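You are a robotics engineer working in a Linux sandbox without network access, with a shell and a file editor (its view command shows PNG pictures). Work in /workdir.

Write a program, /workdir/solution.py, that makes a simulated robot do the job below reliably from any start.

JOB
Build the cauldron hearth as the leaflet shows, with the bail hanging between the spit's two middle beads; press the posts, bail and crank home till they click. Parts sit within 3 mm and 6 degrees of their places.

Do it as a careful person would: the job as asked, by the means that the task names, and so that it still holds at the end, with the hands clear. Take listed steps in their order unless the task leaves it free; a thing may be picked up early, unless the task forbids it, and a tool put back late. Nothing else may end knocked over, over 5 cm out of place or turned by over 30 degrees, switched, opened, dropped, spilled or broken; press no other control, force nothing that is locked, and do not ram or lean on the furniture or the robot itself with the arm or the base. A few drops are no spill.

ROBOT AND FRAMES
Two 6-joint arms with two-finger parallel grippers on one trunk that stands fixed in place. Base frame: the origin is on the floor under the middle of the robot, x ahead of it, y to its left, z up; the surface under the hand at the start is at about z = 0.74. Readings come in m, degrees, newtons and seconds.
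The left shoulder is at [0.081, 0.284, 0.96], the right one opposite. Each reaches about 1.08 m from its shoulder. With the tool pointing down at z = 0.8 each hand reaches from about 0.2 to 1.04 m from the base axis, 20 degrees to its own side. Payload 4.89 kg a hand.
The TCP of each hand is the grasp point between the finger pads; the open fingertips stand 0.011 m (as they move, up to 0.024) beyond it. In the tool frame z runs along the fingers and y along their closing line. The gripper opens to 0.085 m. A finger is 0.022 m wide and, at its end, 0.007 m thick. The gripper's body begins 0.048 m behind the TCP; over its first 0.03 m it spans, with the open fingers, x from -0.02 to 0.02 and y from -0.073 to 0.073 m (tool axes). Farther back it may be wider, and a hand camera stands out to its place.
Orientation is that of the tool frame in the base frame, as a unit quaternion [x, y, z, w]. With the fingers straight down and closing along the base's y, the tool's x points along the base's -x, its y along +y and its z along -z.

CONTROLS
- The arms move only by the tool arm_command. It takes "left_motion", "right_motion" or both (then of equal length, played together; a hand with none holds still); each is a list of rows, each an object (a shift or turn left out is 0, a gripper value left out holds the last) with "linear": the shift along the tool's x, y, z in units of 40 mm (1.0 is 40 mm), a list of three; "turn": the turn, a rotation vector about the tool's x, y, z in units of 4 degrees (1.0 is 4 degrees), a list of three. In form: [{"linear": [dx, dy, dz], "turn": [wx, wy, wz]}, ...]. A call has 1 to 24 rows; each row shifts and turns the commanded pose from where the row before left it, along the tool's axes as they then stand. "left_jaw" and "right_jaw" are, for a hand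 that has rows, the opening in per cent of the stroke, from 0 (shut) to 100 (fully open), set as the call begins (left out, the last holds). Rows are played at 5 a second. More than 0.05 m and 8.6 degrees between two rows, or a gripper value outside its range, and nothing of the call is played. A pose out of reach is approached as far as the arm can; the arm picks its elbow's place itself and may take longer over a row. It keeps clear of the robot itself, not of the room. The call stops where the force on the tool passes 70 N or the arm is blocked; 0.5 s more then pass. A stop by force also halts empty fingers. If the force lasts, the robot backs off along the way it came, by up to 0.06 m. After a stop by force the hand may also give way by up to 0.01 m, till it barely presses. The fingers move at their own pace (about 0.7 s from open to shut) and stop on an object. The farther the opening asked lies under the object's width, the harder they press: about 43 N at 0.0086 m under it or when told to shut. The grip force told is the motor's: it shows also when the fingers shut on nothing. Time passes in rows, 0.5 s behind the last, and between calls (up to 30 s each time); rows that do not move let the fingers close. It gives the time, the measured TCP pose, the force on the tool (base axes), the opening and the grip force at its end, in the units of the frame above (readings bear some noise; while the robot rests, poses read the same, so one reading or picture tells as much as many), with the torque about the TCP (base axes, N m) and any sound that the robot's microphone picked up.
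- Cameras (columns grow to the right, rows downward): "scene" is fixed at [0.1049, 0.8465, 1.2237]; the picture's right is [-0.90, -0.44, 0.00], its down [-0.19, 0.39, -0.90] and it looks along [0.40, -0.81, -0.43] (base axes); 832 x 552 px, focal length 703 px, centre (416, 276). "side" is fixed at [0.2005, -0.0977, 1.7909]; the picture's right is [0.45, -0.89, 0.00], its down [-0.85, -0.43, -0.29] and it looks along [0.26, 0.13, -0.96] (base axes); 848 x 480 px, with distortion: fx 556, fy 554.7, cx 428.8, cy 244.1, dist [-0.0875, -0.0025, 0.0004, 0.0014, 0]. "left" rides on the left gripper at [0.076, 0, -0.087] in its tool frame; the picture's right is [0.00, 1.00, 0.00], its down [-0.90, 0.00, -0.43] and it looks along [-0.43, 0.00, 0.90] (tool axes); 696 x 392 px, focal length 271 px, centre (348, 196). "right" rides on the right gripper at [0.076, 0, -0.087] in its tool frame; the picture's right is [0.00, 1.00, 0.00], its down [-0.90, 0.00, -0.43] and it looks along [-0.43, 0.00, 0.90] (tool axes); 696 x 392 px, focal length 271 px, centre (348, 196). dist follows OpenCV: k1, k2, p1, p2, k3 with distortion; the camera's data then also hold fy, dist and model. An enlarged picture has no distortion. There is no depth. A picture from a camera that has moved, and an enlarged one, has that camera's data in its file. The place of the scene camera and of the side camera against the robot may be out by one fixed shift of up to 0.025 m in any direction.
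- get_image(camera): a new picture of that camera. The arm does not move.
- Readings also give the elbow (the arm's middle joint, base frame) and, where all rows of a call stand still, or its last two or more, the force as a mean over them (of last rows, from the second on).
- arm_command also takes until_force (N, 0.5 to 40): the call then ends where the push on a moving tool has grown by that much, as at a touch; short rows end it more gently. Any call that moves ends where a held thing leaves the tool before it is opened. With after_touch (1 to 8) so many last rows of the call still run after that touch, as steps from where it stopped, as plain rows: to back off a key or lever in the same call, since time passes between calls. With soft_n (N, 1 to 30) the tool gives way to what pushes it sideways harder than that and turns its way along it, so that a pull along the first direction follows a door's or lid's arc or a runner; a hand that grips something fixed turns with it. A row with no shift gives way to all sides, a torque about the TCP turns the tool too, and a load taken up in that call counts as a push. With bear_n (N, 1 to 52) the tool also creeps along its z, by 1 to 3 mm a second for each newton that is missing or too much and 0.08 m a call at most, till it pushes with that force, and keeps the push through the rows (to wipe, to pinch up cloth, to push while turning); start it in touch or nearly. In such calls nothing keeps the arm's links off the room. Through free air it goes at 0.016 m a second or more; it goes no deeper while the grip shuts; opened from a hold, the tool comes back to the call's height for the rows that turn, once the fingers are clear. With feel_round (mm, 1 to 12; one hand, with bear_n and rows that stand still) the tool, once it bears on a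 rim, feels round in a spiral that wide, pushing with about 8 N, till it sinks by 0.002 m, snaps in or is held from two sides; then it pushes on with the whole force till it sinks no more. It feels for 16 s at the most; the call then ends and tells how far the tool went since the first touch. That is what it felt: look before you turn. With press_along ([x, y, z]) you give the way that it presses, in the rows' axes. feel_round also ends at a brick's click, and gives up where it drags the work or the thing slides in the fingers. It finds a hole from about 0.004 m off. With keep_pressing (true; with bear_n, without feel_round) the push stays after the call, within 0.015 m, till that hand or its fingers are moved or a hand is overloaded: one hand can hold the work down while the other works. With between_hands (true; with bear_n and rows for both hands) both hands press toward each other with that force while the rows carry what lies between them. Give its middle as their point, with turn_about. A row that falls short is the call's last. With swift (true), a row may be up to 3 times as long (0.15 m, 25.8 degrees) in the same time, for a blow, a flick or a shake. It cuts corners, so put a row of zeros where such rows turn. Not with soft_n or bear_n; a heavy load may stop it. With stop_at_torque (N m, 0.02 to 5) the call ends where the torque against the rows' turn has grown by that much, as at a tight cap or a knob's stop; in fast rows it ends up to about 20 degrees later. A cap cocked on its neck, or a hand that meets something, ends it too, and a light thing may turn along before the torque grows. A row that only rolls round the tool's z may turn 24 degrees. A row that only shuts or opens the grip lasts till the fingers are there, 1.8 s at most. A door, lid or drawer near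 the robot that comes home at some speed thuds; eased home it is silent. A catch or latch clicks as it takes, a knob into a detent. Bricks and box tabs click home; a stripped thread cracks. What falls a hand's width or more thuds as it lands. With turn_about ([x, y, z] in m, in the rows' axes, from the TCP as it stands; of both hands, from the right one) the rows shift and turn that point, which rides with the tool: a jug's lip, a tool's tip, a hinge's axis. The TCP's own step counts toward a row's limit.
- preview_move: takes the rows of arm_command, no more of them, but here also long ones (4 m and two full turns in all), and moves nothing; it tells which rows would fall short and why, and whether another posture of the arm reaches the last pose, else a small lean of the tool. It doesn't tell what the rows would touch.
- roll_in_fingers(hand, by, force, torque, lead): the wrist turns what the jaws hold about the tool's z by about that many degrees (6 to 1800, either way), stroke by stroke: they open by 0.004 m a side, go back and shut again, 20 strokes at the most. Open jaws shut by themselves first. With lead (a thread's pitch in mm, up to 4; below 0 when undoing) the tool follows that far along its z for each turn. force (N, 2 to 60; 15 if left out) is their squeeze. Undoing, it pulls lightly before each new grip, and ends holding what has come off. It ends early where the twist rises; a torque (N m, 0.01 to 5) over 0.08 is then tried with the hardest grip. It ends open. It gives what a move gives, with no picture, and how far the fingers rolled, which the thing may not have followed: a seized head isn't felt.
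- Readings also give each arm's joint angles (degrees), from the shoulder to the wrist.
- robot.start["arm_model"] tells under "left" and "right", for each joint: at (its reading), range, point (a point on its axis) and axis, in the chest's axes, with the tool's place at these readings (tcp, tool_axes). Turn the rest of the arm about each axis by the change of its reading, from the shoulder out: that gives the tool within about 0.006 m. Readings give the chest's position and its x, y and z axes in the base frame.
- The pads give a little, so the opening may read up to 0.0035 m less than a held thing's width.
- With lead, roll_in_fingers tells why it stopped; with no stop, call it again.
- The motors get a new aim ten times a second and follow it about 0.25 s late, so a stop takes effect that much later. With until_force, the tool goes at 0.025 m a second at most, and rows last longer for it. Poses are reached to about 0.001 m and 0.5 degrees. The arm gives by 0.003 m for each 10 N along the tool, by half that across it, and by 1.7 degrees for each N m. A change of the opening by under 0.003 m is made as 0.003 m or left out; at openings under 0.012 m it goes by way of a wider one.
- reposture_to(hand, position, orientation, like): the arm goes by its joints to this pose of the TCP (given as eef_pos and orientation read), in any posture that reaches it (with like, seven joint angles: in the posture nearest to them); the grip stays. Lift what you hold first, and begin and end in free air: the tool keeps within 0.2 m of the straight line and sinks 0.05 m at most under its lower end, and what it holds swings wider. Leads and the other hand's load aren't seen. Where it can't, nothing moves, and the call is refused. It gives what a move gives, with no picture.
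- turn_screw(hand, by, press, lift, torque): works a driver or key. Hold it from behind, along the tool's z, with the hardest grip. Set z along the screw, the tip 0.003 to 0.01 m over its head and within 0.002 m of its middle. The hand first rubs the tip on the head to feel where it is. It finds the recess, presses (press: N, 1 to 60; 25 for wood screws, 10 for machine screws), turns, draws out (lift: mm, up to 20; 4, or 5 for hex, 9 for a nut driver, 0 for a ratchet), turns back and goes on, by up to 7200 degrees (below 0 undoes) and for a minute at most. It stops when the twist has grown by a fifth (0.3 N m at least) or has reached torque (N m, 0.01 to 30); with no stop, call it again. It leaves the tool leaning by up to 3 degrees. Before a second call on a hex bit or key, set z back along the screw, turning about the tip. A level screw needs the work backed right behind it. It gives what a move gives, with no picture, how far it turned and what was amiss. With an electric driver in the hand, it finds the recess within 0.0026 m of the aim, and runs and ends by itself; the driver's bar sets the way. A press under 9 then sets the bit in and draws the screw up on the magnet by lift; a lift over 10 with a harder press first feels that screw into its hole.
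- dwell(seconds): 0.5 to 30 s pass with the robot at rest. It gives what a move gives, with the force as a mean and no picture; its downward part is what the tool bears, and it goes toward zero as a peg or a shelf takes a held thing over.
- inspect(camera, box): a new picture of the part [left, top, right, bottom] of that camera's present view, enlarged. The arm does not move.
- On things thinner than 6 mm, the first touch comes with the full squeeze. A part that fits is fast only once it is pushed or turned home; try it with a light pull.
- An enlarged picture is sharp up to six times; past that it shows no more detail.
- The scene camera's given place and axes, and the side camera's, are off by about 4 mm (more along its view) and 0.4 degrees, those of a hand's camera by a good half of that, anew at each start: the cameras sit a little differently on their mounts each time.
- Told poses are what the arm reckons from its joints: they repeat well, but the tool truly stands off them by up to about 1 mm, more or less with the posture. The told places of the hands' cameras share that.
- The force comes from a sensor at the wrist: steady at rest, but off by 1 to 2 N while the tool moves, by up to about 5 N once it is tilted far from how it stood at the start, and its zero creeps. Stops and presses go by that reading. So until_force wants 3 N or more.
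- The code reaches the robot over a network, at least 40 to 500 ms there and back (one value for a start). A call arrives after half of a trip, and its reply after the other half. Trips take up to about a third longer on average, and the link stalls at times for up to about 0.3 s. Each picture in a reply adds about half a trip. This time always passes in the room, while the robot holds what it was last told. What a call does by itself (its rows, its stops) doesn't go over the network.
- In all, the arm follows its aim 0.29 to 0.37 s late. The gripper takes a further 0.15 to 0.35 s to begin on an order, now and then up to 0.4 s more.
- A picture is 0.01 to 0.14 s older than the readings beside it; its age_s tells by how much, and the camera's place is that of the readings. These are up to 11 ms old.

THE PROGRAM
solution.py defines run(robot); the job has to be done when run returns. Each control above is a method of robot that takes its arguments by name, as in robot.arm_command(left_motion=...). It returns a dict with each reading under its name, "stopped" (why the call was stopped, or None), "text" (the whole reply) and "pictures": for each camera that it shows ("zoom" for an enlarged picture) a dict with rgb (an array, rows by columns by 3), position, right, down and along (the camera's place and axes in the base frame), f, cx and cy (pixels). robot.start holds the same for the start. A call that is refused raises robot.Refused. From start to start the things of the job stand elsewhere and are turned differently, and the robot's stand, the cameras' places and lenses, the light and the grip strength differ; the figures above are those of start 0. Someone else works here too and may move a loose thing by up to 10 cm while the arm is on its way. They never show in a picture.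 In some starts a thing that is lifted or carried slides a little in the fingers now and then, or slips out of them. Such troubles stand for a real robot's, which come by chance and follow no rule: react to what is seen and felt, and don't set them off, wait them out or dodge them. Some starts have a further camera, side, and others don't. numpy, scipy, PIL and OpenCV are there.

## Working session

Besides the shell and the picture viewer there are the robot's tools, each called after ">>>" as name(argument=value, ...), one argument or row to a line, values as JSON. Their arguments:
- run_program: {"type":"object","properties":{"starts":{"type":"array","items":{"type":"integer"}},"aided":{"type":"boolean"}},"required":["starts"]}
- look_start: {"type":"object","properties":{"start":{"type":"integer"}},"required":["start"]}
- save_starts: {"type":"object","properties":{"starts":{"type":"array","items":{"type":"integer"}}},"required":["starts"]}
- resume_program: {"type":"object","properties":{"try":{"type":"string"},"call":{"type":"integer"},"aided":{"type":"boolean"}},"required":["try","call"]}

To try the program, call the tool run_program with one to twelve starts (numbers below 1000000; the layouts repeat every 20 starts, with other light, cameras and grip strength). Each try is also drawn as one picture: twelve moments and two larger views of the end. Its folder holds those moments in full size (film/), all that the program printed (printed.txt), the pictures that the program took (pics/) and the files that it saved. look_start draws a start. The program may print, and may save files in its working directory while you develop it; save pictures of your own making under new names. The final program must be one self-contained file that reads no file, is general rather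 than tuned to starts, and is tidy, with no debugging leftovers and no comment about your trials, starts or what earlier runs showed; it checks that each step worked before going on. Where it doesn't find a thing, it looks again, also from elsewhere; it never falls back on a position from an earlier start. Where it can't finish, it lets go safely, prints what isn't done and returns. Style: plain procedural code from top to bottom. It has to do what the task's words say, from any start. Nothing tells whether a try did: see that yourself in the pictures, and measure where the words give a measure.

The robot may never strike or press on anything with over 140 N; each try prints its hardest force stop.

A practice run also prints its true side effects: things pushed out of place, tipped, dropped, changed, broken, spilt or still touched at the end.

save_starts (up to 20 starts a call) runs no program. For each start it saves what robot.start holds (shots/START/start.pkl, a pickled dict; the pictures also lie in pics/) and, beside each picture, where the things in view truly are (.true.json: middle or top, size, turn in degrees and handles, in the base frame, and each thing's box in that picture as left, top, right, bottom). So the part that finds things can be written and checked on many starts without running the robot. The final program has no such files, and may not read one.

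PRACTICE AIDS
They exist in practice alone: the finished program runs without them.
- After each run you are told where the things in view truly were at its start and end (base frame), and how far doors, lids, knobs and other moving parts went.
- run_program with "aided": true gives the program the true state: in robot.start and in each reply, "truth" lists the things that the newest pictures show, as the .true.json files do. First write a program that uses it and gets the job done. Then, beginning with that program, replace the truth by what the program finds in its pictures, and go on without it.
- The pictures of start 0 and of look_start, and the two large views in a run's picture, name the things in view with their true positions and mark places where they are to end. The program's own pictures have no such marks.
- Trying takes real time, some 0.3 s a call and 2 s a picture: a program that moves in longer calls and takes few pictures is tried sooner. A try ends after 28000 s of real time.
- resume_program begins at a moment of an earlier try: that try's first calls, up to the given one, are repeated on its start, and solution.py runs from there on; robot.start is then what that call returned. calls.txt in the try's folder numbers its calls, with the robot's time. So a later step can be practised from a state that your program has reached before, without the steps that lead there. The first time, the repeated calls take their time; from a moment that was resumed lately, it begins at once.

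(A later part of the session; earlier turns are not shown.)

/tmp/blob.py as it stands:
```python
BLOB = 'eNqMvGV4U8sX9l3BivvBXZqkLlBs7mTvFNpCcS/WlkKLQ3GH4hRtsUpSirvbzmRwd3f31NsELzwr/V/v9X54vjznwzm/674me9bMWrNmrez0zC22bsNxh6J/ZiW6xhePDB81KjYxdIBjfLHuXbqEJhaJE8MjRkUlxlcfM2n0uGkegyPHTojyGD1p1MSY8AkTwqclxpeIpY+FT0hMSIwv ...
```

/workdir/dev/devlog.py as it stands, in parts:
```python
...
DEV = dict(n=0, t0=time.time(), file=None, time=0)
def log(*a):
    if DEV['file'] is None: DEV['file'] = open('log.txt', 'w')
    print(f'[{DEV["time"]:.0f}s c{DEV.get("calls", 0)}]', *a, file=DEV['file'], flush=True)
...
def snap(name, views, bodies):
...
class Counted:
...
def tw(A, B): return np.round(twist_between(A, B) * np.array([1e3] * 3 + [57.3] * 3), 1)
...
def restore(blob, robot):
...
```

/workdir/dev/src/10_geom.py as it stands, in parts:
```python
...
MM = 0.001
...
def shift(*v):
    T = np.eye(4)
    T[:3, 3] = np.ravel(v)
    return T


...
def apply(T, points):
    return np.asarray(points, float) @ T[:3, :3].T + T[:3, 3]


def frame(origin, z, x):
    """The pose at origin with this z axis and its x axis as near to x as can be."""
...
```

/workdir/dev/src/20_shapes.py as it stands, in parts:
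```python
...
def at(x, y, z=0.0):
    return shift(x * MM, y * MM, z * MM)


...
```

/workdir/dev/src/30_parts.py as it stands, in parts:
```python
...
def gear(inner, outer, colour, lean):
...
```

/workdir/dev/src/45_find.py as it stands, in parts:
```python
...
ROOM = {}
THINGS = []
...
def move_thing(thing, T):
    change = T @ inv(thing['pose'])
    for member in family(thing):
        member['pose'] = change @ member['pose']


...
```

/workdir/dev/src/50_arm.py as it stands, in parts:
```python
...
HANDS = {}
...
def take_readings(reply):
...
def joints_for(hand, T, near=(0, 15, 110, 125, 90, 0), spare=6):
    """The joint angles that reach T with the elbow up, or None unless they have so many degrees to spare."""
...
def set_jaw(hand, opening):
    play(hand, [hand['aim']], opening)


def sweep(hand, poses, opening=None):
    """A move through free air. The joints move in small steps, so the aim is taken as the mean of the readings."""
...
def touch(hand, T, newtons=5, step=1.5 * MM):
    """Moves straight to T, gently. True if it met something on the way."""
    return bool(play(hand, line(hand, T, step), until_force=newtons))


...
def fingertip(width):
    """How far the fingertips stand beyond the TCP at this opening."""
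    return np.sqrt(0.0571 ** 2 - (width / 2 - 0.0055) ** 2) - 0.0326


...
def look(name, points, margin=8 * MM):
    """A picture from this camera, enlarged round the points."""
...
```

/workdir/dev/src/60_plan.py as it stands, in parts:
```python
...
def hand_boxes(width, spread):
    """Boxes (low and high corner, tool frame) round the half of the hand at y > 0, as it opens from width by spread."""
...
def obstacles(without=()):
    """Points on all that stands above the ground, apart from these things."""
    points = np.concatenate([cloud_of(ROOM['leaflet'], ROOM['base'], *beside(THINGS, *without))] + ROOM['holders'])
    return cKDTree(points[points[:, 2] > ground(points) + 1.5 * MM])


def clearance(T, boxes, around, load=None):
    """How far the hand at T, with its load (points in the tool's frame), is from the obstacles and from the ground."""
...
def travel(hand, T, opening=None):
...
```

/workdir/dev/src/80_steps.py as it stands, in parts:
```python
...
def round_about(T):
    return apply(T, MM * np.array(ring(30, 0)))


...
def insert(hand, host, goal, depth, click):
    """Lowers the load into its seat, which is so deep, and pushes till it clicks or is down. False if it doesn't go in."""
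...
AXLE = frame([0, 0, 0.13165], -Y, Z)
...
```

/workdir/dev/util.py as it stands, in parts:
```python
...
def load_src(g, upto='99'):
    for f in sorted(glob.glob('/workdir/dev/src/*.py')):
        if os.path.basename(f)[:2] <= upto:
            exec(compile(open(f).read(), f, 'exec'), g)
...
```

```bash
cd /workdir; cat dev/src/45_find.py dev/src/70_survey.py
```

```text
# ---------------------------------------------------------------- finding things

# Against the mat: log(red / green), log(blue / green) and log(brightness), as (middle, spread).
COLOURS = dict(mat=((0, 0, -0.1), (0.025, 0.025, 0.4)), table=((0.23, -0.23, 0), (0.04, 0.05, 0.4)),
               white=((0.07, -0.02, 0.1), (0.025, 0.06, 0.6)), grey=((0.062, 0.015, 0), (0.025, 0.03, 0.45)),
               slate=((0.035, 0.04, -0.5), (0.03, 0.03, 0.3)), black=((0.06, 0.05, -1.5), (0.06, 0.06, 0.6)),
               ember=((0.8, -0.36, -0.4), (0.12, 0.2, 0.5)), orange=((0.66, -0.8, -0.35), (0.09, 0.18, 0.5)),
               straw=((0.24, -0.63, -0.45), (0.08, 0.16, 0.4)), brown=((0.3, -0.22, -1.1), (0.09, 0.1, 0.35)),
               green=((-0.49, -0.9, 0), (0.15, 0.35, 0.5)), red=((0.9, -0.06, -0.8), (0.25, 0.12, 0.45)),
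               brass=((0.19, -0.44, -0.3), (0.07, 0.11, 0.6)), wire=((0.04, -0.03, -0.6), (0.15, 0.15, 0.25)),
               steel=((0.07, 0.01, 0.1), (0.032, 0.045, 1.0)))
WORKSPACE = np.array([[0.15, -0.65], [1.05, 0.65]])
ROOM = {}
THINGS = []


def tint(view):
    level = np.log(cv2.GaussianBlur(view['rgb'].astype(np.float32), (0, 0), 1.0) + 4)
    return np.dstack([level[..., 0] - level[..., 1], level[..., 2] - level[..., 1], level[..., 1]])


def colour_cast(views):
    """The mat's hue as a camera shows it: the one that is common together with the table's."""
    hues = np.concatenate([tint(view)[::4, ::4, :2].reshape(-1, 2) for view in views])
    counts = cv2.GaussianBlur(np.histogram2d(*hues.T, bins=200, range=[(-1, 1)] * 2)[0], (0, 0), 1.5)
    both = counts * np.roll(counts, np.round(np.multiply(COLOURS['table'][0][:2], -100)).astype(int), (0, 1))
    return (np.array(np.unravel_index(both.argmax(), both.shape)) - 99.5) / 100


def likeness(view, colour):
    """How much each pixel has this colour, from 0 to 1, and whether nothing is in front of it."""
    values = tint(view) - np.float32([*view['camera']['cast'], 0])
    values[view['rgb'].min(2) > 235, :2] = COLOURS['steel'][0][:2]
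    plain = np.minimum(*[np.linalg.norm(values[..., :2] - COLOURS[c][0][:2], axis=2) for c in ('mat', 'table')]) < 0.04
    if colour == 'wire':
        values[..., 2] -= cv2.morphologyEx(values[..., 2], cv2.MORPH_CLOSE, np.ones((int(view['f'] / 40),) * 2))
    else:
        values[..., 2] -= np.median(values[..., 2][plain] if plain.any() else values[..., 2])
    middle, spread = np.float32(COLOURS[colour])
    clear = np.pad(np.ones(np.subtract(plain.shape, 2), np.float32), 1)
    for form, T in view['screens']:
        pixels, depth = project(view, apply(T, form['points']))
        for face in form['faces'][(depth[form['faces']] > 0.01).all(1)]:
            cv2.fillConvexPoly(clear, np.round(pixels[face]).astype(np.int32), 0)
    return np.dstack([np.exp(-0.5 * (((values - middle) / spread) ** 2).sum(2)) * clear, clear])


def ground(points):
    """The height of the table, the mat or the base under each point."""
    height = np.full(np.shape(points)[:-1], ROOM['table'])
    for name in ('mat', 'base'):
        if name in ROOM:
            local, half = apply(inv(ROOM[name]['pose']), points), KINDS[name]['form']['points'].max(0)
            height[(abs(local[..., :2]) < half[:2]).all(-1)] = ROOM[name]['pose'][2, 3]
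    return height


def resting(entry, up):
    """The pose of a kind that lies with this direction up, over the origin of a floor."""
    T = inv(frame([0, 0, 0], up, X if abs(unit(up)[0]) < 0.9 else Z))
    return shift(*-apply(T, entry['centre'])[:2], entry['lift'] - apply(T, entry['cloud'])[:, 2].min()) @ T


def laid(entry, T):
    """T as a thing would lie there: on its nearest side, and tipped if it reaches over an edge."""
    ups = list(unit(entry['rests']))
    if entry['symmetry'] not in (1, 2):
        ups = [turn(Z, heading(T[2, :3]))[:3, :3] @ up for up in ups]
    elif entry['symmetry'] == 2:
        ups += [up * [-1, -1, 1] for up in ups]
    centre = apply(T, entry['centre'])

    def set_down(pose, tip):
        pose = shift(centre) @ tip @ shift(-apply(pose, entry['centre'])) @ pose
        points = apply(pose, entry['cloud'])
        return shift(0, 0, entry['lift'] + (ground(points) - points[:, 2]).max()) @ pose

    def height(pose):
        return apply(pose, entry['centre'])[2]

    now = T[:3, :3] @ min(ups, key=lambda up: angle(up, T[2, :3]))
    T = set_down(T, turn(np.cross(now, Z), angle(now, Z)))
    tips = [turn(bearing(heading(ROOM['mat']['pose'][:3, 0]) + a), 3) for a in range(0, 360, 45)]
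    for _ in range(0 if 'holder' in entry else 13):
        tipped = min((set_down(T, tip) for tip in tips), key=height)
        if height(tipped) > height(T) - 0.03 * MM:
            break
        T = tipped
    return T


def ways_round(entry, up, step):
    """The turns about the vertical that look different for a kind that lies with this direction up."""
    full = 360 if angle(up, Z) % 180 > 1 else 360 / entry['symmetry'] if entry['symmetry'] else 1
    return [turn(Z, degrees) for degrees in np.arange(0, full, step)]


def plan_grid(low, high, cell):
    return np.stack(np.meshgrid(*[np.arange(a, b, cell) for a, b in zip(low, high)], [0.0], indexing='ij'), -1)[:, :, 0]


def agreement(views, images, points):
    """From 0 to 1, how well all the views that see each point show the images' colour there."""
    seen = np.array([sample(image, project(view, points)[0]) for view, image in zip(views, images)])
    logs = np.log(seen[..., 0] + 0.1) * seen[..., 1]
    return np.exp((logs.sum(0) + 0.1 * np.log(0.1)) / (seen[..., 1].sum(0) + 0.1)) - 0.1


def patch(views, colour, z):
    """The points of the largest patch of this colour at this height."""
    grid = plan_grid(*WORKSPACE, 3 * MM) + z * Z
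    lit = (agreement(views, [likeness(view, colour) for view in views], grid) > 0.3).astype(np.uint8)
    lit = cv2.morphologyEx(cv2.morphologyEx(lit, cv2.MORPH_CLOSE, np.ones((3, 3))), cv2.MORPH_OPEN, np.ones((5, 5)))
    labels = cv2.connectedComponents(lit)[1]
    return grid[labels == np.bincount(labels[labels > 0], minlength=1).argmax()]


def squared_up(points):
    """The pose in the middle of the tightest rectangle round level points, its x axis away from the robot."""
    middle, _, degrees = cv2.minAreaRect(np.float32(points[:, :2]))
    return shift(*middle, points[0, 2]) @ turn(Z, (degrees + 45) % 90 - 45)


def colour_peaks(entry, rests, views, count):
    """The likeliest poses of this kind, by where its colour shows in the pictures."""
    cell = 2.5 * MM
    grid = plan_grid(*WORKSPACE, cell)
    grid[..., 2] = ground(grid)
    images = [likeness(view, entry['colour']) for view in views]
    layers = {}

    def values(points, cells):
        steps = np.round(points / [cell, cell, 2 * cell]).astype(int)
        for k in set(steps[:, 2]) - set(layers):
            layers[k] = np.pad(agreement(views, images, grid + 2 * cell * k * Z), 60)
        return np.array([layers[k][cells[0] + i + 60, cells[1] + j + 60] for i, j, k in steps])

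    support = sum(agreement(views, [likeness(view, colour) for view in views], grid) for colour in ('mat', 'table', 'slate'))
    support = cv2.morphologyEx(np.uint8(support > 0.3), cv2.MORPH_CLOSE, np.ones((29, 29)))
    peaks = []
    for up in rests:
        rest = resting(entry, up)
        core, points = apply(rest, entry['core']), apply(rest, entry['cloud'])
        span = np.linalg.norm(points[:, :2], axis=1).max()
        ways = np.array([bearing(a) for a in range(0, 360, 15)])
        halo = points[(points @ ways.T).argmax(0)] + 3 * cell * ways
        halo[:, 2] = np.median(core[:, 2])
        lit = values(core[::6] * Z, np.indices(support.shape)).max(0) > 0.15
        cells = np.nonzero(cv2.dilate(np.uint8(lit), np.ones((int(min(span, 0.02) * 2 / cell) | 1,) * 2)) & support)
        turns = ways_round(entry, up, min(20, np.degrees(1.5 * cell / span)))
        scores = np.array([values(apply(T, core), cells).mean(0) - np.sort(values(apply(T, halo), cells), 0)[-4:].mean(0)
                           for T in turns])
        best, places = scores.max(0), grid[cells]
        for _ in range(count if len(best) else 0):
            k = best.argmax()
            if best[k] > 0.11:
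                peaks.append((best[k], shift(places[k]) @ turns[scores[:, k].argmax()] @ rest))
            best[np.linalg.norm(places - places[k], axis=1) < 0.02] = 0
    return sorted(peaks, key=lambda peak: -peak[0])


def middle_of(thing):
    return apply(thing['pose'], thing['kind']['middle'])


def cloud_of(*things):
    return np.concatenate([apply(thing['pose'], thing['kind']['cloud']) for thing in things])


def beside(things, *excepted):
    return [thing for thing in things if not any(thing is t for t in excepted)]


def family(thing):
    """A thing with all that is fitted to it."""
    return [thing] + [t for part in THINGS if part['on'] is thing for t in family(part)]


def move_thing(thing, T):
    change = T @ inv(thing['pose'])
    for member in family(thing):
        member['pose'] = change @ member['pose']


def solids_of(things):
    return [(thing['kind']['form'], thing['pose']) for thing in things]


def joined(things):
    """One shape for several things, in the frame of the first."""
    first = things[0]['kind']['form']
    pieces = [placed((form['points'], form['faces']), inv(things[0]['pose']) @ T) for form, T in solids_of(things)]
    return dict(shape(pieces, crease=40), lines=first['lines']) if len(things) > 1 else first


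def best_views(point, views):
    """The pictures that show a point in most detail."""
    views = [view for view in views if in_picture(view, project(view, point)[0], 10)]
    return sorted(views, key=lambda view: project(view, point)[1] / view['f'])[:4]


def colour_share(entry, T, views):
    seen = [sample(likeness(view, entry['colour']), project(view, apply(T, entry['core']))[0][None])[..., 0].mean()
            for view in best_views(apply(T, entry['middle']), views)]
    return np.mean(seen or [0.0])


def examine(entry, T, views, twins=True):
    """Fits a thing that rests near T to the pictures that show it best, and gives its score and its pose."""
    near = best_views(apply(T, entry['middle']), views) if entry['radius'] < 0.09 else views
    for reach, tilt, rise in ((10, 2, 1), (4, 4, 2), (1.5, 1, 1)):
        T = laid(entry, T)
        if reach < 2 and np.ptp(ground(apply(T, entry['cloud']))) == 0:
            tilt, rise = 0.2, 0.05
        item = body(entry['form'], T, [4, 4, rise], [tilt, tilt, 20], shift(apply(T, entry['middle'])))
        fit(near, [item], reach * MM)
        T = item['pose']
    toppled = angle(entry['rests'][0], T[2, :3]) > 40 and entry['symmetry'] != 1 and len(entry['rests']) > 1
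    trials = [(item['score'] - 0.12 * toppled, T)]
    for twin in entry['twins'] if twins else ():
        score, U = examine(entry, T @ twin, views, False)
        trials.append((score - 0.015, U))
    return max(trials, key=lambda trial: trial[0])


def find(entry, count, views, known, toppled):
    """The poses of up to count things of this kind, other than the known things."""
    rests = entry['rests'] if toppled or entry['symmetry'] == 1 else entry['rests'][:1]
    taken = cKDTree(cloud_of(*known))

    def vacant(T):
        return np.median(taken.query(apply(T, entry['core']))[0]) > 4 * MM

    peaks = [(score, T) for score, T in colour_peaks(entry, rests, views, 9) if vacant(T)]
    trials = [(min(1, score / 0.2),) + examine(entry, T, views) for score, T in peaks]
    poses = []
    for colour, edges, T in sorted(trials, key=lambda trial: -trial[0] * trial[1]):
        apart = all(length(apply(T, entry['centre']) - apply(U, entry['centre'])) > 0.018 for U in poses)
        if colour * edges > 0.4 and apart and vacant(T) and len(poses) < count:
            poses.append(T)
    return poses


def refit(thing, views):
    """Fits a loose thing anew, trying the other ways that it can lie too. False if it isn't there."""
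    entry = thing['kind']
    trials = [examine(entry, thing['pose'], views)]
    if trials[0][0] < 0.68 and 'holder' not in entry and colour_share(entry, trials[0][1], views) > 0.1:
        place = shift(apply(trials[0][1], entry['centre']))
        trials += [examine(entry, place @ spin @ resting(entry, up), views)
                   for up in entry['rests'] for spin in ways_round(entry, up, 30)]
    score, T = max(trials, key=lambda trial: trial[0])
    there = score > 0.45 and colour_share(entry, T, views) > 0.15
    log('refit', thing['name'], round(score, 2), round(colour_share(entry, T, views), 2), 'moved', (apply(T, entry['centre']) - apply(thing['pose'], entry['centre'])) / MM, 'tilt', round(angle(T[:3, 2], Z), 1), len(trials))
    snap('refit_' + thing['name'], views if len(views) < 4 else [], [dict(form=entry['form'], pose=T)])
    if there:
        move_thing(thing, T)
    return there


# ---------------------------------------------------------------- looking round

KIT = {'light': 1, 'pumpkin': 2, 'plug': 1, 'cauldron': 1, 'spit': 1, 'broom': 1, 'post': 2, 'bail': 1, 'big gear': 1,
       'crank': 1, 'headstone': 1, 'little gear': 1, 'stone': 5}


NOWHERE = shift(0, 0, 5)


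def lost():
    return [thing for thing in THINGS if thing['pose'][2, 3] > 2 and not thing['on']]


def screen(views, *excepted):
    """Adds to each view's screens the things that show in it."""
    for view in views:
        shown = [t for t in beside(THINGS, *excepted) if in_picture(view, project(view, cloud_of(t)[::9])[0]).any()]
        view['screens'] = view['screens'] + solids_of(shown + [ROOM['leaflet']])
    return views


def scan(hand, offset):
    """Pictures of the hand's half of the table from high above."""
    views, (rows, columns) = [], CAMERAS[hand['name']]['first']['rgb'].shape[:2]
    for x, y in ((0.68, 0.36), (0.51, 0.36), (0.34, 0.36), (0.34, 0.12), (0.51, 0.12), (0.68, 0.12)):
        sweep(hand, between(hand['pose'], shift(x + offset, (y + offset) * hand['side'], HIGH) @ DOWN))
        views.append(enlarged(hand['name'], [0.19 * columns, 0, 0.81 * columns, 0.62 * rows]))
    sweep(hand, between(hand['pose'], parking(hand)))
    return views


def correct(views):
    """Takes over what a fit found for the camera of these views."""
    views[0]['camera']['correction'] = inv(views[0]['told']) @ views[0]['pose']


def finger_view(hand):
    """A picture of the open fingers, which tell where the hand's camera truly sits."""
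    view = look(hand['name'], apply(hand['pose'], [[0, 0.05, 0], [0, -0.05, 0], [0, 0, -0.02]]))
    view['screens'] = []
    item = body(fingers(hand['width']), hand['pose'], 0.05, 0.02, only_in=view)
    fit([view], [item], 6 * MM, [([view], 3, 0.05)])
    correct([view])
    return view, item


def square_on(name, T, views):
    """Fits something that lies level near T. Gives whether it is there."""
    item = body(KINDS[name]['form'], T, [10, 10, 2], [0.05, 0.05, 3])
    fit(views, [item], 12 * MM)
    ROOM.setdefault(name, dict(name=name, kind=KINDS[name], pose=T, on=None))
    if item['score'] > 0.4 or name != 'base':
        move_thing(ROOM[name], item['pose'])
    return item['score'] > 0.4


def find_base(views):
    points = patch(views, 'slate', ROOM['table'] + 22 * MM)
    return len(points) > 1000 and square_on('base', squared_up(points), views)


def furnish(views):
    """Finds the mat, the leaflet and the base, roughly."""
    mat, paper = patch(views, 'mat', ROOM['table'] + 6 * MM), patch(views, 'white', ROOM['table'] + 10 * MM)
    if min(len(mat), len(paper)) < 1000:
        return False
    T = squared_up(mat)
    T = T @ shift(apply(inv(T), mat)[:, 0].min() + KINDS['mat']['form']['points'][:, 0].max(), 0, 0)
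    paper = apply(inv(T), paper)
    square_on('leaflet', T @ shift(np.percentile(paper[:, 0], 0.5), (paper[:, 1].min() + paper[:, 1].max()) / 2, 0), views)
    square_on('mat', T, views)
    return find_base(views)


def calibrate(hand, views, finger):
    """Corrects the hand's camera from its pictures of the fingers and of the base, two of them taken sideways."""
    base = ROOM['base']
    for spin in (75, -75):
        T = raised(base['pose'], 0.99) @ turn(Z, spin) @ at(-20, 0) @ DOWN
        if route(hand, T, hand['width']):
            travel(hand, T)
            views = views + [look(hand['name'], cloud_of(base))]
    park(hand)
    item = body(KINDS['base']['form'], base['pose'], 4, [0.05, 0.05, 2])
    views = views + [finger[0]]
    fit(views, [item, finger[1]], 3 * MM, [(views, 2, 0.3)])
    correct(views)
    return item['pose']


def calibrate_scene():
    """Corrects the scene camera from its picture of the base and of what stands round it."""
    base = ROOM['base']
    near = [thing for thing in THINGS if length(middle_of(thing) - middle_of(base)) < 0.2]
    view = look('scene', cloud_of(base, *near), 0.03)
    trials = []
    for i, j in np.ndindex(5, 5):
        trial, item = dict(view, pose=view['pose'] @ at(12 * i - 24, 12 * j - 24)), body(KINDS['base']['form'], base['pose'], 0.02, 0.01)
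        fit([trial], [item], 10 * MM, [([trial], 12, 0.2)])
        trials.append((item['score'], trial))
    view = max(trials, key=lambda trial: trial[0])[1]
    items = [body(KINDS['base']['form'], base['pose'], 0.02, 0.01)] + [body(form, T, 0.7, 0.5) for form, T in solids_of(near)]
    fit([view], items, 4 * MM, [([view], 10, 0.4)])
    correct([view])
    return items[0]['score']


def find_lost(views, toppled):
    """Looks in these pictures for the things whose place is not known."""
    for view in views:
        view['screens'] = view['screens'] + solids_of([ROOM['leaflet']])
    for entry in {id(thing['kind']): thing['kind'] for thing in lost()}.values():
        wanted = [thing for thing in lost() if thing['kind'] is entry]
        for thing, T in zip(wanted, find(entry, len(wanted), views, THINGS, toppled)):
            log('found', thing['name'], T[:3, 3], round(angle(T[:3, 2], Z))) if toppled else None
            move_thing(thing, T)
            if 'holder' in entry:
                ROOM['holders'].append(apply(T, entry['holder']))


def survey():
    """Calibrates the cameras and finds the base and all parts of the kit."""
    ROOM.update(table=0.74, holders=[])
    THINGS[:] = [dict(name=name, kind=KINDS[name], pose=NOWHERE, on=None) for name in KIT for _ in range(KIT[name])]
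    hands, views, calibrated = list(HANDS.values()), [[], []], False
    finger = [finger_view(hand) for hand in hands]
    for hand in hands:
        sweep(hand, between(hand['pose'], raised(hand['pose'], HIGH)) + between(raised(hand['pose'], HIGH), parking(hand)))
    for offset in (0, 0.04, -0.03, 0.08):
        for hand, own in zip(hands, views):
            own += scan(hand, offset)
            CAMERAS[hand['name']]['cast'] = colour_cast(own)
        if not calibrated and furnish(sum(views, [])):
            poses = [calibrate(*details) for details in zip(hands, views, finger)]
            ROOM['base']['pose'], calibrated = nudged(poses[0], twist_between(*poses) / 2), True
            level = ROOM['base']['pose'][2, 3] - 16 * MM
            ROOM['mat']['pose'], ROOM['table'] = raised(ROOM['mat']['pose'], level), level - 6 * MM
        if calibrated:
            find_lost(sum(views, []), offset != 0)
            if not lost():
                return calibrate_scene()
    raise Trouble('not to be seen: ' + ', '.join(thing['name'] for thing in lost()))


def look_round():
    """Checks that the base and the loose things are where they were, and finds those that are not."""
    base, views = ROOM['base'], []
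    for offset in (0.02, 0.06, -0.02):
        fresh = scan(HANDS['left'], offset) + scan(HANDS['right'], offset)
        views += fresh
        level = base['pose'][2, 3]
        if offset == 0.02:
            if not square_on('base', base['pose'], fresh) and not find_base(fresh):
                raise Trouble('the base is not to be seen')
            move_thing(base, raised(base['pose'], level))
            for thing in beside(THINGS, *lost(), *carried(HANDS['left']), *carried(HANDS['right'])):
                if not thing['on'] and not refit(thing, fresh):
                    thing['kind'] = thing['kind'].get('bare', thing['kind'])
                    move_thing(thing, NOWHERE)
        find_lost(views, True)
        if not lost():
            return
    raise Trouble('not to be seen: ' + ', '.join(thing['name'] for thing in lost()))
```

```bash
cd /workdir; export OMP_NUM_THREADS=1 OPENBLAS_NUM_THREADS=1
cat > dev/ck.py <<'E'
import sys, zlib, base64; sys.path.insert(0,'/workdir/dev')
from util import *
def boot(g, run, tag):
    load_src(g); exec(open('/workdir/dev/devlog.py').read(), g)
    g['log'] = lambda *a: print(*a); g['snap'] = lambda *a: None
    g['restore'](base64.b64encode(zlib.compress(open(f'/workdir/runs/{run}/state_{tag}.pkl','rb').read())), None)
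E
cat > /tmp/t.py <<'E'
import sys; sys.path.insert(0,'/workdir/dev')
from ck import *
boot(globals(), '017_start3', 'biggear')
B = ROOM['base']; spit = [t for t in THINGS if t['name'] == 'spit'][0]; gear = [t for t in THINGS if t['name'] == 'big gear'][0]
hand = HANDS['right']
print(hand['pose'], hand['joints'], hand['load'] and hand['load']['name'], gear['on'] and gear['on']['name'])
move_thing(spit, B['pose'] @ AXLE); gear['pose'] = spit['pose'] @ at(0, 0, 101)
for side in (1,-1):
    P = frame(apply(spit['pose'], [0, 0, .085]) + (2.4 * MM + fingertip(.054)) * Z, -Z, -np.cross(spit['pose'][:3, 2], Z) * side)
    print(P, joints_for(hand, P), clearance(at(0,0,45)@P, hand_boxes(.064,0), obstacles()), clearance(P, hand_boxes(.064,0), obstacles()))
print(B['pose'], ROOM['leaflet']['pose'])
E
python3 /tmp/t.py
```

```text
[[-0.07  -0.997  0.015  0.601]
 [-0.565  0.052  0.824 -0.331]
 [-0.822  0.05  -0.567  0.898]
 [ 0.     0.     0.     1.   ]] [ -25.7   22.   110.9  101.7   41.6 -125.5] None spit
[[ 1.    -0.005 -0.     0.603]
 [-0.005 -1.    -0.    -0.245]
 [ 0.     0.    -1.     0.916]
 [ 0.     0.     0.     1.   ]] None (np.float64(0.03), np.float64(0.18143895583511993)) (np.float64(0.003103095495225236), np.float64(0.1364389558351199))
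[[-1.     0.005 -0.     0.603]
 [ 0.005  1.    -0.    -0.245]
 [ 0.    -0.    -1.     0.916]
 [ 0.     0.     0.     1.   ]] [  4.253  16.773 105.387 122.16   90.002   4.57 ] (np.float64(0.03), np.float64(0.18143895583511993)) (np.float64(0.003103095495225236), np.float64(0.1364389558351199))
[[ 1.     0.005  0.001  0.603]
 [-0.005  1.     0.001 -0.16 ]
 [-0.001 -0.001  1.     0.762]
 [ 0.     0.     0.     1.   ]] [[ 1.     0.005  0.     0.787]
 [-0.005  1.    -0.    -0.225]
 [-0.     0.     1.     0.746]
 [ 0.     0.     0.     1.   ]]
```

```bash
cd /workdir/dev; sed -i 's/^        side = 1 if joints_for.*/        side = -1/' e10.py; ./mkr 017_start3 biggear e10.py
```

```text
1743 ../solution.py
[579s c348] CHECKPOINT biggear
agent 131492 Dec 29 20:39 
```

>>> resume_program(
  try="017_start3",
  call=348,
)

```text
start 3: the program ran to its end; ended at 613 s after 18 calls; force stops 0; side effects: spit kit spit is still touched; spit kit gear big is still touched; picture: runs/019_start3/film.png
truly, at the start (base frame, m): hearth base middle [0.603, -0.16, 0.757], turned -90.0 degrees; fire light middle [0.534, 0.107, 0.762], turned -158.0 degrees; hearth stone middle [0.492, 0.169, 0.753], turned 143.0 degrees; hearth stone middle [0.624, -0.022, 0.753], turned 162.0 degrees; hearth stone middle [0.385, 0.179, 0.747], turned -172.0 degrees; hearth stone middle [0.731, 0.203, 0.752], turned -100.0 degrees; hearth stone middle [0.425, 0.055, 0.753], turned -29.0 degrees; small pumpkin middle [0.599, 0.164, 0.758], turned -170.0 degrees; small pumpkin middle [0.671, 0.205, 0.757], turned -119.0 degrees; toy broom middle [0.68, 0.065, 0.792], turned -90.0 degrees; headstone middle [0.68, 0.13, 0.771], turned -90.0 degrees; lugged cauldron middle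 [0.562, -0.322, 0.769], turned 90.0 degrees; potion plug middle [0.424, -0.249, 0.77], turned 179.0 degrees; beaded spit middle [0.468, -0.171, 0.762], turned 180.0 degrees; big spit gear middle [0.548, -0.522, 0.75], turned 94.0 degrees; little spit gear middle [0.435, -0.501, 0.751], turned 173.0 degrees
truly, at the end (base frame, m): hearth base middle [0.604, -0.156, 0.757], turned -90.0 degrees; fire light middle [0.534, 0.107, 0.762], turned -158.0 degrees; hearth stone middle [0.492, 0.169, 0.753], turned 143.0 degrees; hearth stone middle [0.624, -0.022, 0.753], turned 162.0 degrees; hearth stone middle [0.385, 0.179, 0.747], turned -172.0 degrees; hearth stone middle [0.731, 0.204, 0.752], turned -101.0 degrees; hearth stone middle [0.425, 0.055, 0.753], turned -29.0 degrees; small pumpkin middle [0.599, 0.164, 0.758], turned -170.0 degrees; small pumpkin middle [0.671, 0.205, 0.757], turned -117.0 degrees; toy broom middle [0.68, 0.065, 0.792], turned -90.0 degrees; headstone middle [0.651, -0.229, 0.777], turned -90.0 degrees; lugged cauldron middle [0.604, -0.155, 0.828], turned 0.0 degrees; potion plug middle [0.605, -0.155, 0.84], turned 92.0 degrees; beaded spit middle [0.604, -0.166, 0.894], turned 180.0 degrees; big spit gear middle [0.604, -0.259, 0.894], turned 165.0 degrees; little spit gear middle [0.436, -0.501, 0.751], turned 173.0 degrees
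```

```bash
cd /workdir; cut -c1-220 runs/019_start3/log.txt | head -30; ls runs/019_start3; cat dev/st.py
```

```text
[588s c353] sits_ big gear [0.8  0.56] [0.97 0.91] part [-0.3  1.2  0.4 -1.   2.4 -3. ] host [-0.8  1.1  0.6  0.1  0.   0.1]
[588s c353] SITS big gear [ 0.3  0.   0.  -1.1  2.4 -3.2]
[598s c356] PINCH 112 112.5 [0.12 0.57 0.72]  (0.0, 0.1)
[599s c357] PINCH 109 110.2 [ 0.27 -3.1  -0.06]  (0.0, 1.5)
[602s c360] PINCH 106 108.6 [ 0.46 -5.12  0.93]  (0.1, 7.4)
[604s c361] PINCH 103 107.4 [ 0.22 -5.92  2.14]  (0.1, 10.5)
[609s c362] PINCH 100 101.0 [-0.24 -4.6   6.77]  (0.0, 1.3)
[611s c363] PINCH 97 97.7 [ 0.15 -3.77  5.07]  (0.0, 2.5)
[612s c364] PINCH 94 95.4 [-0.44 -7.94  5.6 ]  (0.0, 5.5)
001_sits_biggear.jpg
001_sits_biggear.pkl
002_pinch.jpg
002_pinch.pkl
003_pinch.jpg
003_pinch.pkl
calls.txt
film
film.png
log.txt
pics
printed.txt
solution.py
import sys,glob,cv2,numpy as np
run=sys.argv[1]; ims=[]
for n in sys.argv[2:]:
    r=run
    if ':' in n: r,n=n.split(':')
    ims.append(cv2.imread(glob.glob(f'/workdir/runs/{r}/{int(n):03d}_*.jpg')[0]))
W=max(i.shape[1] for i in ims)
cv2.imwrite('/tmp/a.png',np.vstack([np.pad(i,((0,2),(0,W-i.shape[1]),(0,0))) for i in ims]))
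```

```bash
cd /workdir; python3 dev/st.py 019_start3 1 2 3
```

```text
(no output)
```

View /tmp/a.png

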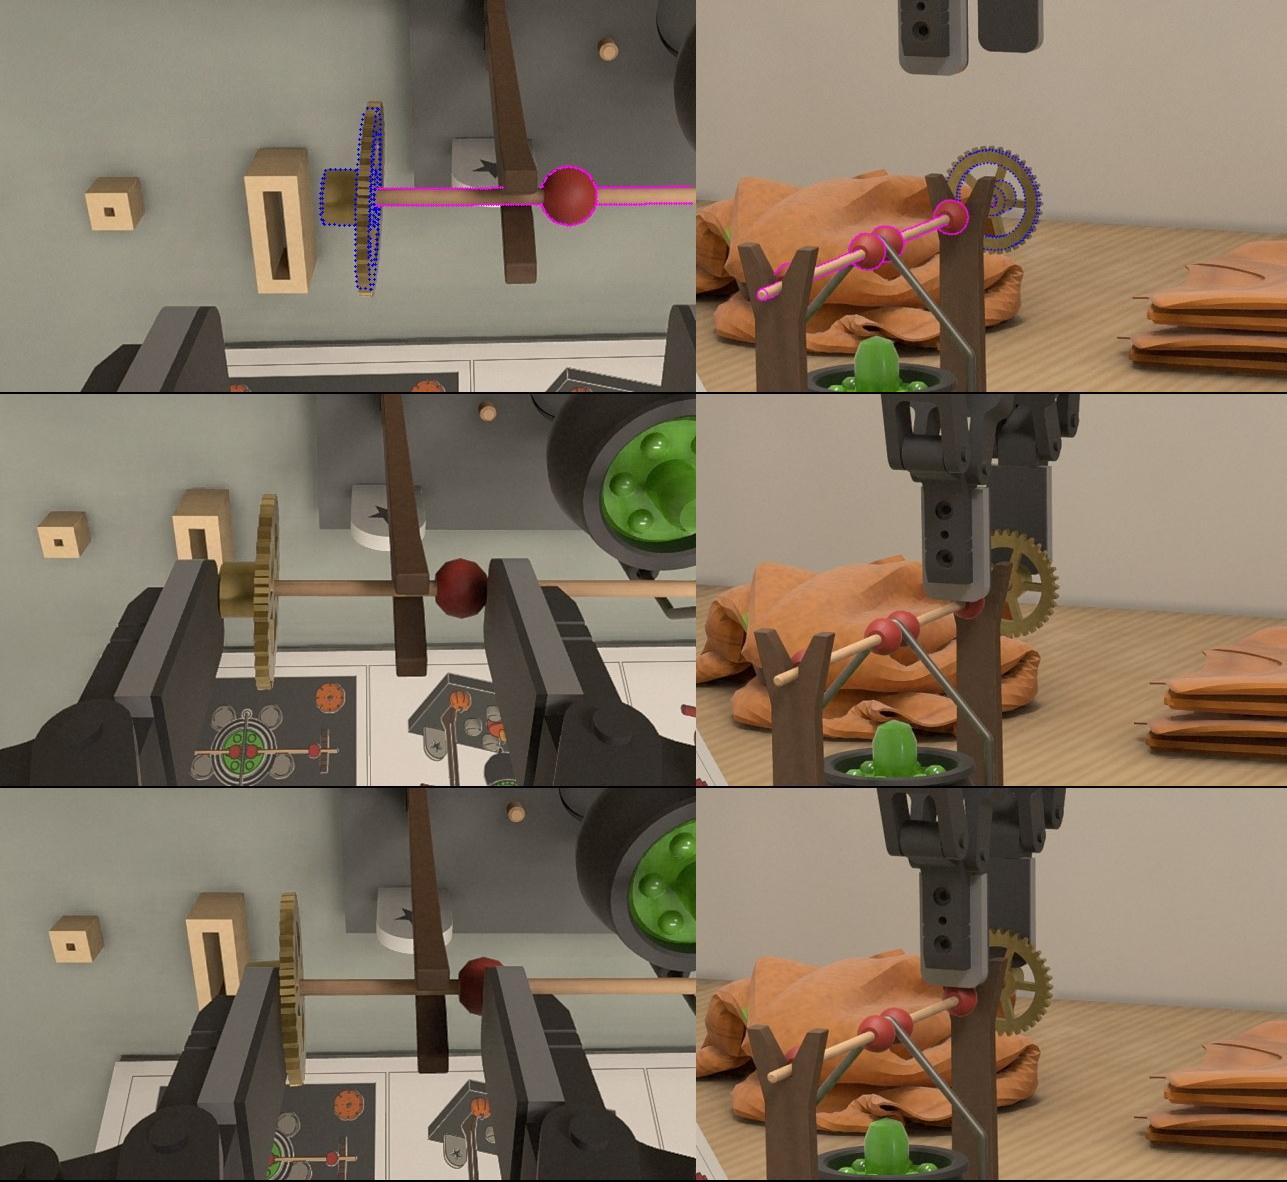

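```bash
cd /workdir/dev; cat e9.py | head -50; sed -n 335,349p ../runs/017_start3/calls.txt
cat > e11.py <<'E'
def run(robot):
    DEV['raw'] = True
    restore(BLOB, Counted(robot))
    try:
        take_readings(robot.start)
        B = ROOM['base']
        spit = [t for t in THINGS if t['name'] == 'spit'][0]
        gear = [t for t in THINGS if t['name'] == 'big gear'][0]
        hand, left = HANDS['right'], HANDS['left']
        hand['aim'] = hand['pose']
        move_thing(spit, B['pose'] @ AXLE); gear['pose'] = spit['pose'] @ at(0, 0, 101)
        out = spit['pose'][:3, 2]
        down = -Z * np.cos(0.4) + out * np.sin(0.4)
        P = frame(apply(spit['pose'], [0, 0, -0.036]), down, -out) @ shift(0, 0, 0.007 - fingertip(0.003))
        log(P, joints_for(left, P))
        travel(left, at(0, 0, 40) @ P, 0.016)
        touch(left, P, 4)
        set_jaw(left, 0)
        sweep(left, [left['aim']])
        log('left', left['width'], left['force'], hand['force'])
        def pic(): snap('push', [look(hand['name'], round_about(spit['pose'] @ at(0, 0, 95))), look('scene', round_about(spit['pose'] @ at(0, 0, 85)))], [])
        pic()
        T0 = hand['pose']
        for k in range(1, 26):
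            sweep(hand, [shift(-out * MM) @ hand['aim']])
            log('PUSH', k, tw(T0, hand['pose'])[:3], hand['force'], left['force'], DEV['text'])
            if abs(hand['force'][1]) > 35: break
        pic()
    except Exception:
        log(traceback.format_exc()); print(traceback.format_exc()[-200:])
E
./mkr 017_start3 biggear e11.py
```

```text
def run(robot):
    DEV['raw'] = True
    restore(BLOB, Counted(robot))
    try:
        B = ROOM['base']
        spit = [t for t in THINGS if t['name'] == 'spit'][0]
        thing = nearest_loose('big gear', middle_of(spit)); seat = 76
        goals = [at(0, 0, seat) @ spin for spin in alike('spit')]
        hand = take(thing, [spit['pose'] @ goal for goal in goals], list(HANDS.values()))
        goal, out = goals[choose(hand, [spit['pose'] @ goal for goal in goals])], spit['pose'][:3, 2]
        mouth = (108 - seat) * MM
        T = line_up(hand, [spit], goal, (mouth + 2 * MM) * out)
        G = T @ hand['grip']; grip = hand['grip']
        def pose(deep, dx=0, dz=0, spin=0, rx=0, rz=0):
            P = shift((mouth - deep * MM) * out + dx * MM * X + dz * MM * Z) @ G @ turn(Z, spin)
            c = apply(P, [0, 0, 0.004])
            return shift(c) @ turn(X, rx) @ turn(Z, rz) @ shift(-c) @ P @ inv(grip)
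        def report(tag):
            sweep(hand, [hand['aim']]); f = hand['force'] - rest
            seen = measure(hand, [spit], round_about(spit['pose'] @ goal))
            log('REL', tag, tw(seen @ at(0, 0, 108) @ goal @ at(0, 0, -seat), hand['pose'] @ hand['grip']), f, 'hand depth', round((mouth - short_of(hand, T, out)) / MM, 1))
            hand['grip'] = grip
        sweep(hand, [hand['aim']]); rest = hand['force']
        for d in (4, 6, 7, 8, 9):
            sweep(hand, line(hand, pose(d), MM)); report(d)
        for kw in (dict(dx=0.6), dict(dx=-0.6), dict(dz=0.6), dict(dz=-0.6), dict(spin=10), dict(spin=-10), dict(rx=2), dict(rx=-2), dict(rz=2), dict(rz=-2)):
            sweep(hand, line(hand, pose(7, **kw), MM))
            sweep(hand, line(hand, pose(10, **kw), MM)); report(kw)
        let_go(hand, spit, spit['pose'] @ goal, 0.04 * out)
        checkpoint('biggear')
        def pinch_pose(end):
            centre = apply(spit['pose'], [0, 0, (57.8 + end) / 2 * MM]) + (2.4 * MM + fingertip((end - 57.8) * MM)) * Z
            return frame(centre, -Z, -np.cross(spit['pose'][:3, 2], Z) * side)
        side = 1 if joints_for(hand, frame(middle_of(spit), -Z, -np.cross(spit['pose'][:3, 2], Z))) is not None else -1
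        P = pinch_pose(112)
        travel(hand, at(0, 0, 35) @ P, 0.064)
        touch(hand, P, 4)
        for end in (112, 110, 109, 108, 107, 106, 104, 101, 98):
            play(hand, [pinch_pose(end)] * 3, (end - 57.8) * MM)
            log('PINCH', end, round(hand['width'] / MM + 57.8, 1), hand['force'], DEV['text'], DEV['grip'])
        snap('pinch', [look(hand['name'], round_about(spit['pose'] @ goal)), look('scene', round_about(spit['pose'] @ goal))], [])
    except Exception:
        log(traceback.format_exc()); print(traceback.format_exc()[-200:])
335 562.8 s inspect
336 563.0 s inspect
337 565.5 s arm_command
338 567.3 s arm_command
339 568.7 s arm_command
340 568.8 s inspect
341 569.1 s inspect
342 571.5 s arm_command
343 573.3 s arm_command
344 574.7 s arm_command
345 574.9 s inspect
346 575.1 s inspect
347 577.0 s arm_command
348 578.8 s arm_command
1748 ../solution.py
[579s c348] CHECKPOINT biggear
agent 131542 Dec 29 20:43 
```

>>> resume_program(
  try="017_start3",
  call=288,
)

```text
start 3: the program ran to its end; ended at 562 s after 35 calls; force stops 0; side effects: spit kit spit is still touched; spit kit gear big is still touched; picture: runs/020_start3/film.png
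truly, at the start (base frame, m): hearth base middle [0.603, -0.16, 0.757], turned -90.0 degrees; fire light middle [0.534, 0.107, 0.762], turned -158.0 degrees; hearth stone middle [0.492, 0.169, 0.753], turned 143.0 degrees; hearth stone middle [0.624, -0.022, 0.753], turned 162.0 degrees; hearth stone middle [0.385, 0.179, 0.747], turned -172.0 degrees; hearth stone middle [0.731, 0.203, 0.752], turned -100.0 degrees; hearth stone middle [0.425, 0.055, 0.753], turned -29.0 degrees; small pumpkin middle [0.599, 0.164, 0.758], turned -170.0 degrees; small pumpkin middle [0.671, 0.205, 0.757], turned -119.0 degrees; toy broom middle [0.68, 0.065, 0.792], turned -90.0 degrees; headstone middle [0.68, 0.13, 0.771], turned -90.0 degrees; lugged cauldron middle [0.562, -0.322, 0.769], turned 90.0 degrees; potion plug middle [0.424, -0.249, 0.77], turned 179.0 degrees; beaded spit middle [0.468, -0.171, 0.762], turned 180.0 degrees; big spit gear middle [0.548, -0.522, 0.75], turned 94.0 degrees; little spit gear middle [0.435, -0.501, 0.751], turned 173.0 degrees
truly, at the end (base frame, m): hearth base middle [0.605, -0.157, 0.757], turned -90.0 degrees; fire light middle [0.534, 0.107, 0.762], turned -158.0 degrees; hearth stone middle [0.492, 0.169, 0.753], turned 143.0 degrees; hearth stone middle [0.624, -0.022, 0.753], turned 162.0 degrees; hearth stone middle [0.385, 0.179, 0.747], turned -172.0 degrees; hearth stone middle [0.731, 0.204, 0.752], turned -101.0 degrees; hearth stone middle [0.425, 0.055, 0.753], turned -29.0 degrees; small pumpkin middle [0.599, 0.164, 0.758], turned -170.0 degrees; small pumpkin middle [0.671, 0.205, 0.757], turned -117.0 degrees; toy broom middle [0.68, 0.065, 0.792], turned -90.0 degrees; headstone middle [0.652, -0.23, 0.777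], turned -90.0 degrees; lugged cauldron middle [0.605, -0.156, 0.829], turned 0.0 degrees; potion plug middle [0.605, -0.156, 0.841], turned 92.0 degrees; beaded spit middle [0.605, -0.169, 0.895], turned -93.0 degrees; big spit gear middle [0.605, -0.247, 0.896], turned 176.0 degrees; little spit gear middle [0.436, -0.501, 0.751], turned 173.0 degrees
```

```bash
cd /workdir; cut -c1-200 runs/020_start3/log.txt | tail -32; python3 dev/st.py 020_start3 1 2
```

```text
[0s c348] [[ 0.005  1.    -0.002  0.604]
 [ 0.921 -0.005 -0.39  -0.117]
 [-0.39   0.    -0.921  0.909]
 [ 0.     0.     0.     1.   ]] [ 28.147  35.837  83.431 130.454  69.849 -60.17 ]
[526s c354] left 0.0032 [-1.19 -0.21  1.13] [-0.32 -0.52  1.89]
[528s c357] PUSH 1 [0.4 0.7 0. ] [-0.7  -1.45  1.77] [-1.06  0.61  1.24] 
[529s c358] PUSH 2 [0.1 1.  0.1] [-0.19 -2.83  1.43] [-1.23  2.07  1.25] 
[530s c359] PUSH 3 [0.4 1.6 0.1] [-1.07 -5.52  1.26] [-1.34  4.47  1.27] 
[532s c360] PUSH 4 [0.6 2.1 0.2] [-1.46 -6.43  1.18] [-1.25  5.24  1.3 ] 
[533s c361] PUSH 5 [0.7 2.7 0.5] [-1.48 -8.7   0.86] [-0.85  7.16  1.32] 
[535s c362] PUSH 6 [0.7 2.8 0.6] [ -1.48 -10.01   0.64] [-0.91  7.52  1.35] 
[536s c363] PUSH 7 [0.7 3.  0.7] [ -1.1  -12.05   0.48] [-1.03  8.36  1.46] 
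[538s c364] PUSH 8 [0.6 3.4 0.7] [ -0.67 -14.07   0.32] [-1.17  9.49  1.58] 
[539s c365] PUSH 9 [1.1 3.7 1.1] [ -1.07 -15.23   0.05] [-0.92 10.61  1.77] 
[540s c366] PUSH 10 [0.8 4.  1.7] [ -0.45 -16.78   0.06] [-1.17 11.8   2.06] 
[542s c367] PUSH 11 [1.6 4.6 1.2] [ -1.48 -17.54   0.72] [-1.11 12.38  1.95] 
[543s c368] PUSH 12 [1.2 5.  1.7] [ -0.57 -18.93  -0.01] [-1.4  14.1   2.22] 
[545s c369] PUSH 13 [1.2 5.7 1.5] [ -1.49 -19.33   0.85] [-1.33 14.46  2.12] 
[546s c370] PUSH 14 [1.4 6.8 2. ] [ -0.88 -19.81   0.1 ] [-1.25 15.07  2.25] 
[548s c371] PUSH 15 [1.4 8.2 1.5] [ -0.94 -19.7    0.85] [-1.22 14.9   2.12] 
[549s c372] PUSH 16 [1.4 8.2 1.5] [ -0.88 -19.53   0.78] [-1.17 15.06  1.99] 
[550s c373] PUSH 17 [1.5 9.8 1.6] [ -0.19 -20.08   0.63] [-1.27 15.27  2.09] 
[552s c374] PUSH 18 [ 1.3 10.7  2.3] [ -0.22 -19.91   0.6 ] [-1.26 15.44  2.15] 
[553s c375] PUSH 19 [ 1.7 11.8  1.7] [ -0.48 -19.97   0.66] [-1.24 15.35  2.  ] 
[554s c376] PUSH 20 [ 1.8 13.1  1.7] [ -1.   -19.88   1.05] [-1.13 15.44  1.92] 
[556s c377] PUSH 21 [ 1.2 13.9  2.5] [ -0.23 -19.94   0.26] [-1.29 16.    2.14] 
[557s c378] PUSH 22 [ 1.6 15.2  2.2] [ -0.59 -19.88   0.82] [-1.18 15.82  2.03] 
[559s c379] PUSH 23 [ 1.6 15.3  2.2] [ -0.51 -19.7    0.89] [-1.18 15.84  1.95] 
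[560s c380] PUSH 24 [ 1.6 20.   1.7] [ -0.7  -12.9    1.07] [-1.03 11.65  1.53] 
[562s c381] PUSH 25 [ 1.7 20.5  2.1] [ -0.74 -14.63   0.58] [-1.11 13.73  1.68] 
```

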